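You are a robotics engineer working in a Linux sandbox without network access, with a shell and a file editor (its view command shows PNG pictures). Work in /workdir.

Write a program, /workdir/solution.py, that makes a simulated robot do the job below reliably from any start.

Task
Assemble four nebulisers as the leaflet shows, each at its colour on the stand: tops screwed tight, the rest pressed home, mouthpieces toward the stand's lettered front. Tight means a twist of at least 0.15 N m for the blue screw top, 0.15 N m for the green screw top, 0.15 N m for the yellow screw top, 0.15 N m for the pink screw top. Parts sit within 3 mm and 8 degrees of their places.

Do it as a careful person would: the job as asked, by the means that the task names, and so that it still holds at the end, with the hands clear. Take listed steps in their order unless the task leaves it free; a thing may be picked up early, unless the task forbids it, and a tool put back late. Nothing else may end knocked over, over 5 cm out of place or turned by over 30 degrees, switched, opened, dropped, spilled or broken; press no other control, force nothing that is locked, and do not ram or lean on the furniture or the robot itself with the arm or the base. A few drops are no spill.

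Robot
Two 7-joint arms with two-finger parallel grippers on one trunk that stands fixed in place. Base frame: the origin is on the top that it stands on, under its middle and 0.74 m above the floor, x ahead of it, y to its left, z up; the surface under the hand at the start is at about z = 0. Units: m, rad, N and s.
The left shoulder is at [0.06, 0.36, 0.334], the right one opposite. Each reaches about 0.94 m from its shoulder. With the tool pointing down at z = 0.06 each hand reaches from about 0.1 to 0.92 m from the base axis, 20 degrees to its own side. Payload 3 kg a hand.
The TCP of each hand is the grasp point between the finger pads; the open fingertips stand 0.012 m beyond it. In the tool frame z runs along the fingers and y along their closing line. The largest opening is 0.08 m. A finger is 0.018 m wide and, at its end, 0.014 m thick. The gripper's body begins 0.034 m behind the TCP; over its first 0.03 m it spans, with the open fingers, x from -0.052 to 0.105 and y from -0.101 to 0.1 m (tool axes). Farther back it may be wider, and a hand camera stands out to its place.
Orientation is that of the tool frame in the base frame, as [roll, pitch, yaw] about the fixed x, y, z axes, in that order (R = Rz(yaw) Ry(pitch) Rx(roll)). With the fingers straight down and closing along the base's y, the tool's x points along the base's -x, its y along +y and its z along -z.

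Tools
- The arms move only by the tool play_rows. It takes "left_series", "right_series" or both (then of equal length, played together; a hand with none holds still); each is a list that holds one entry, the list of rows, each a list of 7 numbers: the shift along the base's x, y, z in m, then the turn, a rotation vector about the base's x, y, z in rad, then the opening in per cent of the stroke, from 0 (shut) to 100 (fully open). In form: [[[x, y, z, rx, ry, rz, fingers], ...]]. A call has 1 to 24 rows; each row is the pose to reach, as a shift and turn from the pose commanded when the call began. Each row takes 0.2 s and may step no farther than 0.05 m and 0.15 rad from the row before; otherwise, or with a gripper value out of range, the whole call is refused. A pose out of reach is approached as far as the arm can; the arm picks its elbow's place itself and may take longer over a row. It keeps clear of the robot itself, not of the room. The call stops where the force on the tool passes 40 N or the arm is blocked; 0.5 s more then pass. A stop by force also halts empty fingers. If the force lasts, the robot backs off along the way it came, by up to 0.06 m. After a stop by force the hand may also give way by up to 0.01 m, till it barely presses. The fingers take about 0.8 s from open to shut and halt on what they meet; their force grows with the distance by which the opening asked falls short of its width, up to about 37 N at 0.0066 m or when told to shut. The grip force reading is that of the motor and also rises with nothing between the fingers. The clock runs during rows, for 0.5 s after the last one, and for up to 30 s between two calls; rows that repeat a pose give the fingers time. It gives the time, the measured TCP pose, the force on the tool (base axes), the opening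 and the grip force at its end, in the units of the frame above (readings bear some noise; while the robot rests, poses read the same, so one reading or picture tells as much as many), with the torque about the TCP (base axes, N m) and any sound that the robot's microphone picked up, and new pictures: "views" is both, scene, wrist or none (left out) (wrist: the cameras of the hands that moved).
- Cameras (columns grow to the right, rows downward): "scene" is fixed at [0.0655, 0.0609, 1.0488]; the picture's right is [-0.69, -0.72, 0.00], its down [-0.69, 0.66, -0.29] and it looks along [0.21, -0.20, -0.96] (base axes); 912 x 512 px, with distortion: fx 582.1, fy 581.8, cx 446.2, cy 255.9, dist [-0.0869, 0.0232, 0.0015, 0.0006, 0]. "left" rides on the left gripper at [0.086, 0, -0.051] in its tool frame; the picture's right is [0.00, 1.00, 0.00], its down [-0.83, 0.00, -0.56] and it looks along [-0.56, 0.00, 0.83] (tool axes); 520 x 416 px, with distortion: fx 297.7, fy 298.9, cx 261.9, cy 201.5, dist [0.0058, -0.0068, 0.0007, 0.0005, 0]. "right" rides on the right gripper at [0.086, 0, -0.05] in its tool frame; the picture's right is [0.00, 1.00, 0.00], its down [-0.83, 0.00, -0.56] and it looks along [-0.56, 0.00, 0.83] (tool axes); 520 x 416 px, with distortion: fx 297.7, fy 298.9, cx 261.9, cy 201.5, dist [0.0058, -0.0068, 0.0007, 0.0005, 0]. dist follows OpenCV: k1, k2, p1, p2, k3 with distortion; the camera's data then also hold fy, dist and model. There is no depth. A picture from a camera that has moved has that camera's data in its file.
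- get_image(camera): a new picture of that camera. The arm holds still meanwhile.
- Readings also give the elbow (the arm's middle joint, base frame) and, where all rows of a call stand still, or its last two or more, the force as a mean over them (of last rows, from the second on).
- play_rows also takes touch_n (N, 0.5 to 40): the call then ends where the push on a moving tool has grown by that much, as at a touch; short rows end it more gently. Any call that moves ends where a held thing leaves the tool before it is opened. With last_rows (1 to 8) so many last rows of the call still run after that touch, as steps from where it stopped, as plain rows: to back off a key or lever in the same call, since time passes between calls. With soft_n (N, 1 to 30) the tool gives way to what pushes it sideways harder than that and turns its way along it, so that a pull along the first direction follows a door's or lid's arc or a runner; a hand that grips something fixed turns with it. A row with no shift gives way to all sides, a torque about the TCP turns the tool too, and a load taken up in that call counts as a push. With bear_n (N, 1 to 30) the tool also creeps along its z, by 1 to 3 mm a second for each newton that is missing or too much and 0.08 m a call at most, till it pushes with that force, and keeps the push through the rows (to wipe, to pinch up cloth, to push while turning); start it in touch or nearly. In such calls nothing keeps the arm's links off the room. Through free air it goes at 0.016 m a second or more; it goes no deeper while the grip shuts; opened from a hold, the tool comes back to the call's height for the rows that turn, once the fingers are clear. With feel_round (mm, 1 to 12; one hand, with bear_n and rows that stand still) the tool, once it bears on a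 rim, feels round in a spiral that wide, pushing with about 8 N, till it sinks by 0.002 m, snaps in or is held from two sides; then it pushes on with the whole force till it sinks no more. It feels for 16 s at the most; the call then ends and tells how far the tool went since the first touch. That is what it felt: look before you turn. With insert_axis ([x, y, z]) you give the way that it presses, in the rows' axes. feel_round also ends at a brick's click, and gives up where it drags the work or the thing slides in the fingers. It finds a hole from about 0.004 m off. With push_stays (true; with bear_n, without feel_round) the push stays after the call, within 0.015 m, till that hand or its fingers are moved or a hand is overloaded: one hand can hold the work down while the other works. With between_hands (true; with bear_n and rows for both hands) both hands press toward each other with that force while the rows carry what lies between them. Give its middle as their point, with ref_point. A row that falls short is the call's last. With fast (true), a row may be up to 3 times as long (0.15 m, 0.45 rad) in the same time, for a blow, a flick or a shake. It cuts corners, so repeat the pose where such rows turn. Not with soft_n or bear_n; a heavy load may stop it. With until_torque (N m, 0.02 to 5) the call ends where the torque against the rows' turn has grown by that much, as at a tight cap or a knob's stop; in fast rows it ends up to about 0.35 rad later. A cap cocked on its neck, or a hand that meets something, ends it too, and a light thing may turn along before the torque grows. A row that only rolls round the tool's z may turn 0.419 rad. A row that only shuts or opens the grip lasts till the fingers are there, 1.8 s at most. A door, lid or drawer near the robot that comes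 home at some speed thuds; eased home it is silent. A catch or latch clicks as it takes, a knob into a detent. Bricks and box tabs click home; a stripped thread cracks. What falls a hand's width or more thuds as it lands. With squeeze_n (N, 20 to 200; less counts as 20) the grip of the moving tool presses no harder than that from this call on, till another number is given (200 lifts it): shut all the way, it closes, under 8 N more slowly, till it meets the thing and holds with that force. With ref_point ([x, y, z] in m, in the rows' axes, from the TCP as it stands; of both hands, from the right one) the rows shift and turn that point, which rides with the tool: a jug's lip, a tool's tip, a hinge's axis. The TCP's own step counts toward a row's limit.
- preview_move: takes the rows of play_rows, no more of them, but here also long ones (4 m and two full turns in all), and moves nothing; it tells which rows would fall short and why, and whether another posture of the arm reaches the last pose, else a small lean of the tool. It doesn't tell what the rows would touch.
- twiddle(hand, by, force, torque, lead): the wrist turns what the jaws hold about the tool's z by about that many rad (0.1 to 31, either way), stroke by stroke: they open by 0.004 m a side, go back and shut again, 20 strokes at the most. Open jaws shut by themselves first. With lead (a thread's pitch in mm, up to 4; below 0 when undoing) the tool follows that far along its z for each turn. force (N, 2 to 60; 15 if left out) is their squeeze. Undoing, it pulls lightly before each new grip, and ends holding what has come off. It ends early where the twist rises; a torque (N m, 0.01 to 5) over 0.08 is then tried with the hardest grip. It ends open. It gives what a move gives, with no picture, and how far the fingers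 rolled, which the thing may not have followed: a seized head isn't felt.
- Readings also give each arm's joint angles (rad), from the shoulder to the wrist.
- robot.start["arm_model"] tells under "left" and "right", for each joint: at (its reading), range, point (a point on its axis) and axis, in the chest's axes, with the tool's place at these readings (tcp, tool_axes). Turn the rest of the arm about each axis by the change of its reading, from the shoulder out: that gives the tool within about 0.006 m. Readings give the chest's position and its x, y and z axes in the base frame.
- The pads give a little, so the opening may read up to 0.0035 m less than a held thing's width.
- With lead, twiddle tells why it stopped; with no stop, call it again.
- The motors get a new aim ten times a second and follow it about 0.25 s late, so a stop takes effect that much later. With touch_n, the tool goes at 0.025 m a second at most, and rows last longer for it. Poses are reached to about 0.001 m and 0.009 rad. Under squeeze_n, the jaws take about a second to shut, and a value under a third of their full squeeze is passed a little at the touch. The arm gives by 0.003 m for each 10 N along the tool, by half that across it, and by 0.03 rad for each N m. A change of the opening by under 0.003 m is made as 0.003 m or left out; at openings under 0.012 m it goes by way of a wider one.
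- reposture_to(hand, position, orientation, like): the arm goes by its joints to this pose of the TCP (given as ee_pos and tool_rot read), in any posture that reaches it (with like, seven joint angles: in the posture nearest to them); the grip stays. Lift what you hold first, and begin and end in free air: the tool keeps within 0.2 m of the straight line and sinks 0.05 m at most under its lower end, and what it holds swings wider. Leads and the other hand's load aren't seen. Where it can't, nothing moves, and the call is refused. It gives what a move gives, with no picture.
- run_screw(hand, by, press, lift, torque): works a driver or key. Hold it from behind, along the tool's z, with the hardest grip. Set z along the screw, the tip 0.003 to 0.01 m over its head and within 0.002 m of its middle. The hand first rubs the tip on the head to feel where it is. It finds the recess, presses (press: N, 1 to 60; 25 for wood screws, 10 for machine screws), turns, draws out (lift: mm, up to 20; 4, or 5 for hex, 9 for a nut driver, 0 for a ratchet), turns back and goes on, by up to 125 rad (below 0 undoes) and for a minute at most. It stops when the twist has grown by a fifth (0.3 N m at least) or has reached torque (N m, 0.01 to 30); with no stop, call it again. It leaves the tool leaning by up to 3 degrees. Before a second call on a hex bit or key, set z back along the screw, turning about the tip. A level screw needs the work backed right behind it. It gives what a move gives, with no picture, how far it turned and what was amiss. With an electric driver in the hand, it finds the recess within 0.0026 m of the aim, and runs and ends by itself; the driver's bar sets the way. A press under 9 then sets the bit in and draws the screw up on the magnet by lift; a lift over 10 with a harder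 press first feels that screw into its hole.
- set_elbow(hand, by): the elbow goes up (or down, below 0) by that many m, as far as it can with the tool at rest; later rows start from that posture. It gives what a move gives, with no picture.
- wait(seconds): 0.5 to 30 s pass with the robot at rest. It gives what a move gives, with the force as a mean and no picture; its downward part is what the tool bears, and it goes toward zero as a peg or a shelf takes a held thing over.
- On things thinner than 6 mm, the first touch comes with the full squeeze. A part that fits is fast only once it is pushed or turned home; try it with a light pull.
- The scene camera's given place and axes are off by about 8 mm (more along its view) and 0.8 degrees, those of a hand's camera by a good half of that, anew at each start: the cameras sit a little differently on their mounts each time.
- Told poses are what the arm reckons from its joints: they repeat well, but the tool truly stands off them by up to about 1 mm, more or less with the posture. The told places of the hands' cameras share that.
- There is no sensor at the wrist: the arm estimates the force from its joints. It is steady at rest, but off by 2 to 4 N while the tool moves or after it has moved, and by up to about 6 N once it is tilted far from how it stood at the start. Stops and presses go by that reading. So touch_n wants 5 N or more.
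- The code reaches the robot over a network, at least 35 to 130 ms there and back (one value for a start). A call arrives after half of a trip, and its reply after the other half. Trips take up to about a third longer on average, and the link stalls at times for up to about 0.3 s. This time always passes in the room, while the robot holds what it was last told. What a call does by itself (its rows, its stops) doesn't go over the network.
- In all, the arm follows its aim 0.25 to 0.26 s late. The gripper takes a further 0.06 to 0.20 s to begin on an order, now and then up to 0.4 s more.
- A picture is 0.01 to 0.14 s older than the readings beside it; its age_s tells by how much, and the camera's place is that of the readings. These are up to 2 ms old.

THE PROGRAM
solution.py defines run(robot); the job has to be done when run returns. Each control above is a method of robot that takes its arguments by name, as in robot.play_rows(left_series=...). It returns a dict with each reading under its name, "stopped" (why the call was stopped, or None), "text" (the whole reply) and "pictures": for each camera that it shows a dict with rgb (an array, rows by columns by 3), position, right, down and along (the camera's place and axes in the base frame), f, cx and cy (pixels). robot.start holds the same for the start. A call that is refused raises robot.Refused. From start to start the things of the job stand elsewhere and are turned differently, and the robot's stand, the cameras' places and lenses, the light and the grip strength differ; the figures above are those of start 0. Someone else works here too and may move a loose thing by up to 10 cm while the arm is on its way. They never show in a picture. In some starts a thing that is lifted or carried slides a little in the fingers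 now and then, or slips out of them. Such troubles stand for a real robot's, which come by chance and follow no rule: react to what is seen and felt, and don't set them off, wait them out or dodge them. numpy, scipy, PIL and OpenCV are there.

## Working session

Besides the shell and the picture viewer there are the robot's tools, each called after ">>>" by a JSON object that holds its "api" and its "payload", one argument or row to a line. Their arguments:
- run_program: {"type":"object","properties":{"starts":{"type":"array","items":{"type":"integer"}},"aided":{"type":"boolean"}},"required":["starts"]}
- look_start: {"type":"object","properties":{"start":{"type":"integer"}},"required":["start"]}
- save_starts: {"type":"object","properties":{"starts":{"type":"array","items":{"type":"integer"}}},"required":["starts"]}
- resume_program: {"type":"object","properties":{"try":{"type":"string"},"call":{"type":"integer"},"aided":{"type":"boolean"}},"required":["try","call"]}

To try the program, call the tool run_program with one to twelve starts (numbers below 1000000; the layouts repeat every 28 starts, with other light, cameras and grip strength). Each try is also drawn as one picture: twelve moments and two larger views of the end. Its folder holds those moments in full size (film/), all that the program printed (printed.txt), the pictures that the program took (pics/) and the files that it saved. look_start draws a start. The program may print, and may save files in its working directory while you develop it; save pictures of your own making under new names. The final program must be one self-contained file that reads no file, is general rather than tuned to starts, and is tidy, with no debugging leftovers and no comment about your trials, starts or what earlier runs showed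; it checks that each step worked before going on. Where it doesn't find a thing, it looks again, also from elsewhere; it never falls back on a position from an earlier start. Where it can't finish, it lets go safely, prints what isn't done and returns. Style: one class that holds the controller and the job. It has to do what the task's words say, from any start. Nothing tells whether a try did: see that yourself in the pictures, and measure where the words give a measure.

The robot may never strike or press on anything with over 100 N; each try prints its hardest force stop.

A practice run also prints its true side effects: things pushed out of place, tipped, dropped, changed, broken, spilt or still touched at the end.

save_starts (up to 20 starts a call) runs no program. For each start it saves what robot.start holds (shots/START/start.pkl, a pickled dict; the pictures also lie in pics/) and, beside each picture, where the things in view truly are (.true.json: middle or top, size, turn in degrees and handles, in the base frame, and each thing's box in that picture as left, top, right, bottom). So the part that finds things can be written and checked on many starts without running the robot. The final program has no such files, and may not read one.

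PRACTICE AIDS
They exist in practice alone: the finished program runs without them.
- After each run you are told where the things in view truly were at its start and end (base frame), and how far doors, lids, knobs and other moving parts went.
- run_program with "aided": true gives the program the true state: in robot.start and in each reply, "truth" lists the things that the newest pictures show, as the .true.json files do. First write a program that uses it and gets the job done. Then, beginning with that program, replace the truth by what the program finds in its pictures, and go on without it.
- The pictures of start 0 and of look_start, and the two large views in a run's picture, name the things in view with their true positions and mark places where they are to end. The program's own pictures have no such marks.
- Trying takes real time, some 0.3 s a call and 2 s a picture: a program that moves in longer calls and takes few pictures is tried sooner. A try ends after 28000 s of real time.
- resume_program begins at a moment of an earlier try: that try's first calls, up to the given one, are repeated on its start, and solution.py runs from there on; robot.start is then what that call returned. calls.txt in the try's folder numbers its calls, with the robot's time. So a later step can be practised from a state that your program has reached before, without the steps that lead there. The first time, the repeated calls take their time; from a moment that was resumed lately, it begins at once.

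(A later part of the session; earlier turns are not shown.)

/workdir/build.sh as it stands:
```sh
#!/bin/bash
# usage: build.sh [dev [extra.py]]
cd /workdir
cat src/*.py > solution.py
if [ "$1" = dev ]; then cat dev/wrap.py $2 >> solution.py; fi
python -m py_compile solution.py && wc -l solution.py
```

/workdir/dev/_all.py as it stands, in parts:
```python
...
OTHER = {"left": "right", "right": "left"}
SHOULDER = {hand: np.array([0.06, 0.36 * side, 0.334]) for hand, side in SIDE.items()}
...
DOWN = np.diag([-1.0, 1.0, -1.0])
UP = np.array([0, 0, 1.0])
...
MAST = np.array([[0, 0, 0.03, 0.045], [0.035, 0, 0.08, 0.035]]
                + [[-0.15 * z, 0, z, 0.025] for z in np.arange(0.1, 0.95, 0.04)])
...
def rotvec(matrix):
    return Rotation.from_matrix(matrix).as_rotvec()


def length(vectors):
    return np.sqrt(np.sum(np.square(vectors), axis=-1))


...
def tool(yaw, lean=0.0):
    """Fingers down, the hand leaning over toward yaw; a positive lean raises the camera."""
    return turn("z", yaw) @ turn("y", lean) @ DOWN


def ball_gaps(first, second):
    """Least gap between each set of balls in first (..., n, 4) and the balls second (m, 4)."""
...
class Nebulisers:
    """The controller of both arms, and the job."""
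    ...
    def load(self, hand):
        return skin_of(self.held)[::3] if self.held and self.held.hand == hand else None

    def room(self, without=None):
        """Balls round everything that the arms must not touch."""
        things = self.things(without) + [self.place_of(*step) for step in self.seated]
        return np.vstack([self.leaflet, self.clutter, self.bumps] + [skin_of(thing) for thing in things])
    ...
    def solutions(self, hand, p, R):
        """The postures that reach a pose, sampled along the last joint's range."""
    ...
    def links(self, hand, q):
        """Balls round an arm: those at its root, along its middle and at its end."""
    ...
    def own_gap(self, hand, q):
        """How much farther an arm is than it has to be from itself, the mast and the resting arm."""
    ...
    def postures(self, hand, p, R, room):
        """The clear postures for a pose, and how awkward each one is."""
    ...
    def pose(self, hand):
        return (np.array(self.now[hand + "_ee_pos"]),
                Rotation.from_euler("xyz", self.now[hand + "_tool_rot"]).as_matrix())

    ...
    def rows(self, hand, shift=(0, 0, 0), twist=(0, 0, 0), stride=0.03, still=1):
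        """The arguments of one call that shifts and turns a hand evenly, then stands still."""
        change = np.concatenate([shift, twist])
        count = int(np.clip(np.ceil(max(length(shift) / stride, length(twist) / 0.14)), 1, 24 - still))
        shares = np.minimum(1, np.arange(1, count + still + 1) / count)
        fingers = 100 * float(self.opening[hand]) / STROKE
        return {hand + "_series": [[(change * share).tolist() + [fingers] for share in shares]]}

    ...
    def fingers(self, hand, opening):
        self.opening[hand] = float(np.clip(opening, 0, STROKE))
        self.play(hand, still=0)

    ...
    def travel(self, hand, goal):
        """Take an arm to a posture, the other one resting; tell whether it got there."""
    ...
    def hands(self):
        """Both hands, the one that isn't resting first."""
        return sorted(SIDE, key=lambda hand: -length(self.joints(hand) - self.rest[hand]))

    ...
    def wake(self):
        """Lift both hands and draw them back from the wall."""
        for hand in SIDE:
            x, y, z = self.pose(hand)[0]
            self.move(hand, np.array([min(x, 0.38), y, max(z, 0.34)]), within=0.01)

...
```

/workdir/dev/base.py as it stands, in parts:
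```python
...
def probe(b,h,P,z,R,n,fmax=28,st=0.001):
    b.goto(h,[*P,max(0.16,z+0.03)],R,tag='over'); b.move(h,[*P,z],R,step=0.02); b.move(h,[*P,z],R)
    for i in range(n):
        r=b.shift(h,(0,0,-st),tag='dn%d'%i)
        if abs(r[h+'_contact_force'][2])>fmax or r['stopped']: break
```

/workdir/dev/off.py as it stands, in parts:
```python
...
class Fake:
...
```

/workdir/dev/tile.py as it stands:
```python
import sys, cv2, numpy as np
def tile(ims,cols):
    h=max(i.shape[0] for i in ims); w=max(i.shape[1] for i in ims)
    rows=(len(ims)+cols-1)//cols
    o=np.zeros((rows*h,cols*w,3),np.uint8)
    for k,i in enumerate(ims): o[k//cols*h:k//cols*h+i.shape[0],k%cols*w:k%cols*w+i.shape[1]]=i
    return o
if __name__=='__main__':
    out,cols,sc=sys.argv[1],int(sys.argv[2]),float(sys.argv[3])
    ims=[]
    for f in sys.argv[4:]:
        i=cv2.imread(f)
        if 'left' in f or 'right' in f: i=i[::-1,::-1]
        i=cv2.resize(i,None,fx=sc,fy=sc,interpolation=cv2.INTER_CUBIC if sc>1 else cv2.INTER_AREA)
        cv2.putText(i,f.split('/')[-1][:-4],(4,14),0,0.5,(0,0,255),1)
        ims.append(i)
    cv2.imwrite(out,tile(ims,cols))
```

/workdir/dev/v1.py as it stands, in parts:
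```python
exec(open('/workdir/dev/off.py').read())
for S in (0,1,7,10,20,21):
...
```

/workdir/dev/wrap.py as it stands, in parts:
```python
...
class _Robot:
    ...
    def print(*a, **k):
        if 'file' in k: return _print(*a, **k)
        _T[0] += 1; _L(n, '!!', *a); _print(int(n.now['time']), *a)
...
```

View /workdir/dev/t.png

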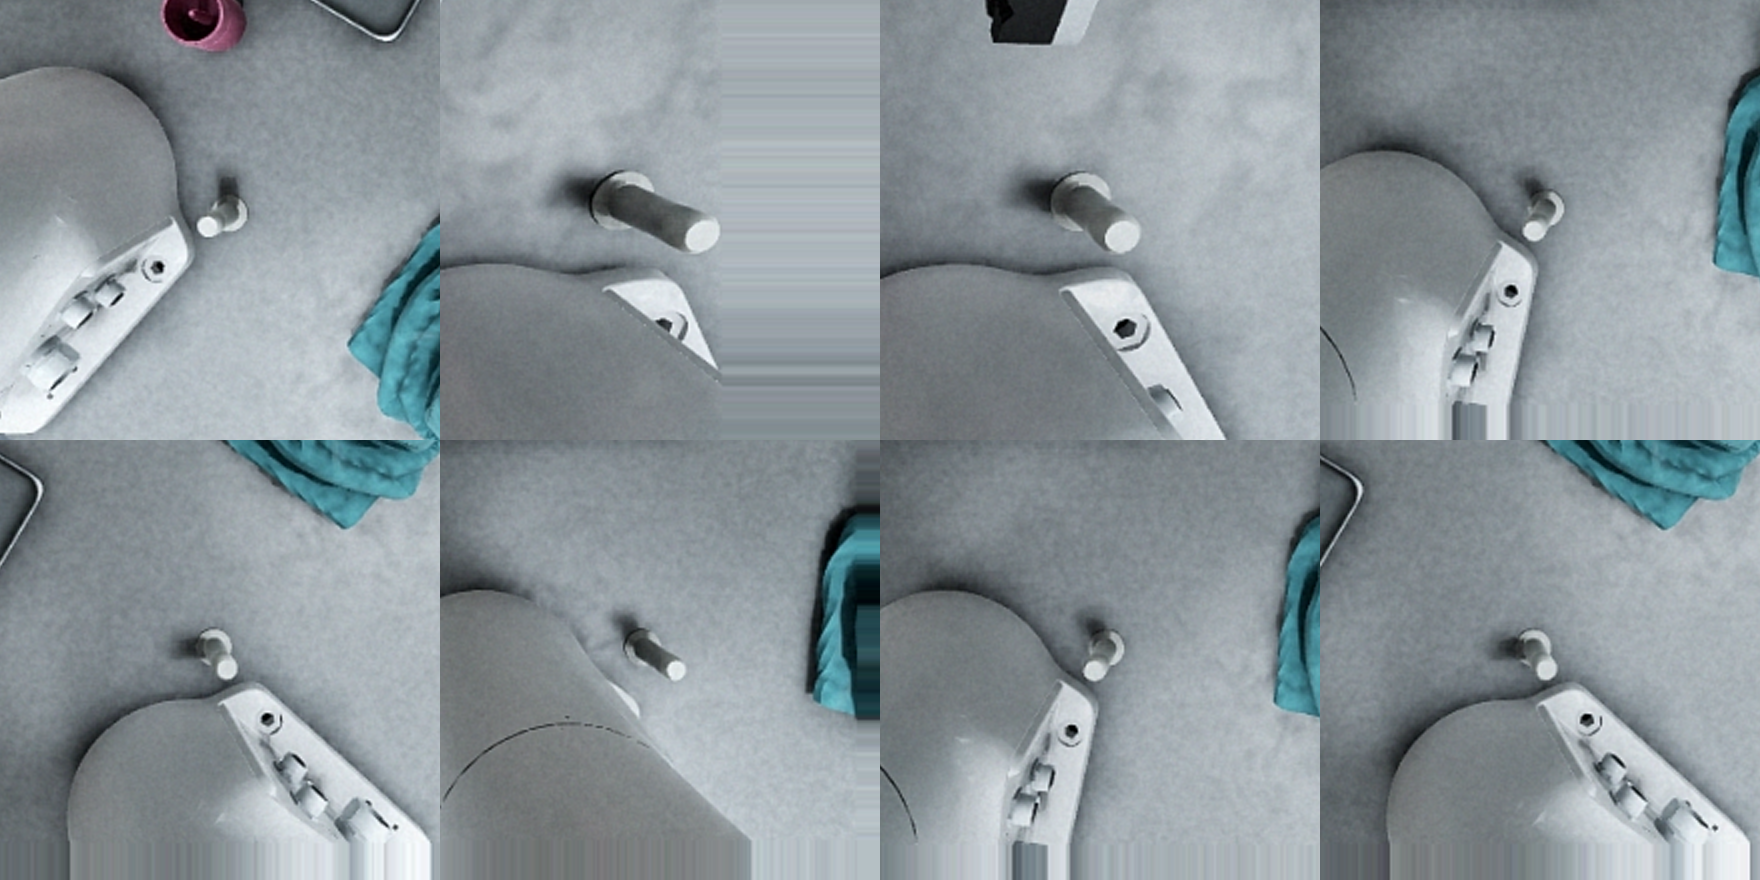

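```bash
cd /workdir && cat > /tmp/probe.py <<'E'
def _work(n):
    n.wake()
    for h in n.hands(): n.travel(h, n.rest[h])
    out = []; t0 = _tm.time(); hand = 'right'; room = n.room()
    q, c = n.postures(hand, np.array([0.25, -0.55, 0.2]), DOWN, room); n.travel(hand, q[c.argmin()])
    n.fingers(hand, 0.025)
    cone = np.array([0.097, -0.459, 0.0]); radial = np.arctan2(-0.099, 0.037)
    for lean, by, (back, z) in product((0.6, 0.75, 0.9, 1.05, 1.2, 1.35, -0.45, -0.6, -0.75), (-0.9, -0.6, -0.3, 0, 0.3, 0.6, 0.9), ((0, 0.038), (0.005, 0.033), (0.009, 0.034), (0.02, 0.038))):
        R = tool(radial + by + np.pi * (lean < 0), lean)
        p = cone + z * UP - back * R[:, 2]
        q = n.solutions(hand, p, R)
        if not len(q): continue
        own = n.own_gap(hand, q).max()
        here, turned = n.pose(hand)
        try: rep = n.robot.r.preview_move(**{hand + '_series': [[list(map(float, p - here)) + list(map(float, rotvec(R @ turned.T))) + [31.0]]]})['text']
        except n.robot.Refused as e: rep = 'REFUSED ' + str(e)
        out.append((lean, by, back, hand, p, R, own, rep))
        _pk.dump(out, open('probe.pkl', 'wb'))
Nebulisers.work = _work
E
./build.sh dev /tmp/probe.py
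```

```text
1813 solution.py
```

>>> {"api": "run_program", "payload": {
  "starts": [31],
  "aided": true
}}

```text
start 31: the program ran to its end; ended at 34 s after 252 calls; force stops 0; side effects: none; picture: runs/038_start31/film.png
truly, at the start (base frame, m): nebuliser stand middle [0.283, -0.102, 0.017], turned 3.0 degrees; jet cone middle [0.26, 0.334, 0.023], turned -88.0 degrees; jet cone middle [0.355, -0.455, 0.023], turned -90.0 degrees; jet cone middle [0.338, 0.216, 0.023], turned -88.0 degrees; blue nebuliser cup middle [0.337, 0.276, 0.025], turned -88.0 degrees; blue screw top middle [0.412, 0.278, 0.024], turned -88.0 degrees; blue valve chamber middle [0.43, -0.275, 0.024], turned -90.0 degrees; blue mouthpiece middle [0.256, 0.214, 0.03], turned -88.0 degrees; green nebuliser cup middle [0.355, -0.335, 0.025], turned -90.0 degrees; green screw top middle [0.43, -0.395, 0.024], turned -90.0 degrees; green valve chamber middle [0.34, 0.156, 0.024], turned -88.0 degrees; green mouthpiece middle [0.273, -0.275, 0.03], turned -90.0 degrees; yellow nebuliser cup middle [0.413, 0.218, 0.025], turned -88.0 degrees; yellow screw top middle [0.262, 0.274, 0.024], turned -88.0 degrees; yellow valve chamber middle [0.355, -0.275, 0.024], turned -90.0 degrees; yellow infant mask middle [0.43, -0.455, 0.027], turned -90.0 degrees
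truly, at the end (base frame, m): nebuliser stand middle [0.283, -0.102, 0.017], turned 3.0 degrees; jet cone middle [0.26, 0.334, 0.023], turned -88.0 degrees; jet cone middle [0.355, -0.455, 0.023], turned -90.0 degrees; jet cone middle [0.338, 0.216, 0.023], turned -88.0 degrees; blue nebuliser cup middle [0.337, 0.276, 0.025], turned -88.0 degrees; blue screw top middle [0.412, 0.278, 0.024], turned -88.0 degrees; blue valve chamber middle [0.43, -0.275, 0.024], turned -90.0 degrees; blue mouthpiece middle [0.256, 0.214, 0.03], turned -88.0 degrees; green nebuliser cup middle [0.355, -0.335, 0.025], turned -90.0 degrees; green screw top middle [0.43, -0.395, 0.024], turned -90.0 degrees; green valve chamber middle [0.34, 0.156, 0.024], turned -88.0 degrees; green mouthpiece middle [0.273, -0.275, 0.03], turned -90.0 degrees; yellow nebuliser cup middle [0.413, 0.218, 0.025], turned -88.0 degrees; yellow screw top middle [0.262, 0.274, 0.024], turned -88.0 degrees; yellow valve chamber middle [0.355, -0.275, 0.024], turned -90.0 degrees; yellow infant mask middle [0.43, -0.455, 0.027], turned -90.0 degrees
```

```bash
cd /workdir && cat > /tmp/a.py <<'E'
import pickle,itertools
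A=pickle.load(open('/workdir/runs/038_start31/probe.pkl','rb'))
for k,g in itertools.groupby(A,key=lambda a:a[:2]):
    g=list(g)
    print(k,' | '.join('%.0f %s'%(a[6]*1000,'OK' if 'every row' in a[7] else 'ok' if 'another posture' in a[7] else '-') for a in g))
E
python /tmp/a.py
```

```text
(0.6, -0.9) -32 - | -29 - | -27 - | -23 -
(0.6, -0.6) -37 - | -35 - | -34 -
(0.6, -0.3) -44 - | -42 - | -40 -
(0.6, 0) -47 - | -44 - | -42 -
(0.6, 0.3) -44 - | -42 - | -40 -
(0.6, 0.6) -37 - | -35 - | -34 -
(0.6, 0.9) -32 - | -29 - | -27 - | -23 -
(0.75, -0.9) -25 - | -21 - | -19 - | -13 -
(0.75, -0.6) -27 - | -24 - | -22 - | -15 OK
(0.75, -0.3) -30 - | -27 - | -24 - | -16 OK
(0.75, 0) -31 - | -28 - | -25 - | -17 OK
(0.75, 0.3) -30 - | -27 - | -24 - | -16 OK
(0.75, 0.6) -27 - | -24 - | -22 - | -15 -
(0.75, 0.9) -35 - | -21 - | -19 - | -13 -
(0.9, -0.9) -18 - | -16 - | -14 - | -6 -
(0.9, -0.6) -18 - | -15 - | -12 - | -2 OK
(0.9, -0.3) -17 - | -14 - | -10 - | -0 OK
(0.9, 0) -17 - | -13 - | -10 - | 1 OK
(0.9, 0.3) -17 - | -14 - | -10 - | -0 OK
(0.9, 0.6) -18 - | -15 - | -12 - | -2 OK
(0.9, 0.9) -18 - | -16 - | -14 - | -6 -
(1.05, -0.9) -18 - | -16 - | -13 - | -5 -
(1.05, -0.6) -17 - | -14 - | -11 - | -1 OK
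(1.05, -0.3) -17 - | -13 OK | -9 OK | 1 OK
(1.05, 0) -17 - | -13 OK | -9 OK | 2 OK
(1.05, 0.3) -17 - | -13 - | -9 OK | 1 OK
(1.05, 0.6) -17 - | -14 - | -11 - | -1 OK
(1.05, 0.9) -18 - | -16 - | -13 - | -5 -
(1.2, -0.9) -18 - | -16 - | -13 - | -4 -
(1.2, -0.6) -17 - | -14 - | -10 - | -0 ok
(1.2, -0.3) -17 - | -13 OK | -9 OK | 2 OK
(1.2, 0) -17 - | -12 OK | -8 OK | 3 OK
(1.2, 0.3) -17 - | -13 - | -9 OK | 2 OK
(1.2, 0.6) -17 - | -14 - | -10 - | -0 OK
(1.2, 0.9) -18 - | -16 - | -13 - | -4 -
(1.35, -0.9) -18 - | -15 - | -13 - | -4 ok
(1.35, -0.6) -17 - | -14 - | -10 - | 0 ok
(1.35, -0.3) -17 - | -12 OK | -8 OK | 3 OK
(1.35, 0) -16 OK | -12 OK | -8 OK | 4 OK
(1.35, 0.3) -17 - | -12 - | -8 OK | 3 OK
(1.35, 0.6) -17 - | -14 - | -10 - | 0 OK
(1.35, 0.9) -18 - | -15 - | -13 - | -4 -
(-0.45, -0.9) -40 - | -38 - | -35 - | -28 -
(-0.45, -0.6) -19 - | -18 - | -15 - | -8 -
(-0.45, -0.3) -20 - | -18 - | -15 - | -6 -
(-0.45, 0) -20 - | -18 - | -15 - | -6 -
(-0.45, 0.3) -20 - | -18 - | -15 - | -6 -
(-0.45, 0.6) -19 - | -18 - | -15 - | -8 -
(-0.45, 0.9) -40 - | -38 - | -35 - | -28 -
(-0.6, -0.9) -32 - | -29 - | -27 - | -19 -
(-0.6, -0.6) -18 - | -16 - | -14 -
(-0.6, -0.3) -18 - | -16 - | -13 -
(-0.6, 0) -18 - | -15 - | -12 ok
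(-0.6, 0.3) -18 - | -16 - | -13 -
(-0.6, 0.6) -18 - | -16 - | -14 -
(-0.6, 0.9) -32 - | -29 - | -27 - | -19 -
(-0.75, -0.9) -41 - | -38 - | -39 - | -33 -
(-0.75, -0.6) -29 - | -15 - | -13 - | -4 ok
(-0.75, -0.3) -19 - | -15 - | -11 ok | -2 ok
(-0.75, 0) -20 - | -16 ok | -15 OK | -1 OK
(-0.75, 0.3) -24 - | -21 - | -20 OK | -14 OK
(-0.75, 0.6) -18 - | -15 - | -13 - | -4 -
(-0.75, 0.9) -25 - | -21 - | -19 - | -10 -
```

```bash
cd /workdir && cat > /tmp/a.py <<'E'
exec(open('/workdir/dev/off.py').read())
from scipy.optimize import minimize
np.set_printoptions(precision=1)
A=[(x[0],x[1],x[2],x[4],1) for f in sorted(glob.glob('/workdir/runs/036_start*/probe.pkl')) for x in pickle.load(open(f,'rb'))]
A+=[(x[3],x[4],x[5],x[7],2) for x in pickle.load(open('/workdir/runs/038_start31/probe.pkl','rb'))]
n=Nebulisers(Fake(1)); rows=[]
for h,p,R,txt,src in A:
    q=n.solutions(h,p,R); root,middle,end,gr=n.links(h,q)
    oth=np.vstack(n.links(OTHER[h],n.rest[OTHER[h]]))
    ap=(length(end[:,:,None,:3]-root[:,None,:,:3])-end[...,3:]-root[:,None,:,3]).min((1,2))-0.033
    mv=np.concatenate([middle,end],1)
    arm=np.minimum.reduce([ap,ball_gaps(np.concatenate([mv,gr],1),MAST)-0.007,ball_gaps(mv,oth)-0.035]).max()
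    base=SHOULDER['left' if p[1]>0 else 'right']
    if arm>0.008: rows.append((p-base*[1,1,0],R,('every row' in txt) or ('another posture' in txt),src,p[1]>0))
p=np.array([r[0] for r in rows]); R=np.array([r[1] for r in rows]); ok=np.array([r[2] for r in rows]); src=np.array([r[3] for r in rows])
print(len(ok),ok.mean())
Z=np.array([.024,.084,.144,.204,.264]); RR=np.array([.075,.068,.06,.06,.06])
def gap(B,rr=RR):
    c=p[:,None]+np.einsum('nij,kj->nki',R,B[:,:3])
    return (length(c[:,:,None]-Z[:,None]*UP)-B[:,3:]-rr).min((1,2))-0.033
def ball(x):
    rs,rm,rc,rb,d,rn=x[:6]/1000
    return np.array([[0,-.075,-.065,rs],[0,.075,-.065,rs],[0,-.025,-.065,rm],[0,.025,-.065,rm],[.088,0,-.062,rc],[-.035,0,-.065,rb],[0,0,-d,rn]])
def loss(x,free):
    g=gap(ball(x),RR+(x[6:11]/1000 if free else 0))/0.002
    return np.sum(np.minimum(np.logaddexp(0,np.where(ok,-g,g)),4)*np.where(src==2,2,1))+(0.02*(x[6:]**2).sum() if free else 0)
def rep(x,free=False):
    g=gap(ball(x),RR+(x[6:11]/1000 if free else 0)); print(x,'loss %.0f'%loss(x,free),'wrong',[int(((g>0)!=ok)[src==s].sum()) for s in (1,2)],'false ok>2mm',int(((g>.002)&~ok).sum()),'missed',int(((g<.002)&ok).sum()))
rep(np.array([34,34,22,25,5,20.]))
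for x0 in ([34,34,22,25,40,38.],[34,34,15,25,25,30.]):
    r=minimize(loss,x0,args=(False,),method='Powell'); rep(r.x)
    r=minimize(loss,np.append(r.x,np.zeros(5)),args=(True,),method='Powell'); rep(r.x,True)
E
python /tmp/a.py
```

```text
1356 0.4668141592920354
[34. 34. 22. 25.  5. 20.] loss 673 wrong [176, 34] false ok>2mm 72 missed 140
[34.4 34.  20.4  4.5 58.2 58.8] loss 541 wrong [169, 17] false ok>2mm 67 missed 125
[ 33.7  34.   18.2   4.5  60.8  60.2   1.9  -0.6   3.  -14.7  -3.8] loss 516 wrong [166, 14] false ok>2mm 65 missed 121
[34.4 34.  20.5 21.5 58.2 58.8] loss 541 wrong [169, 17] false ok>2mm 66 missed 125
[ 33.3  34.   17.2  19.4  63.4  61.1   3.3  -0.4   4.1 -13.5  -3.2] loss 515 wrong [162, 14] false ok>2mm 64 missed 119
```

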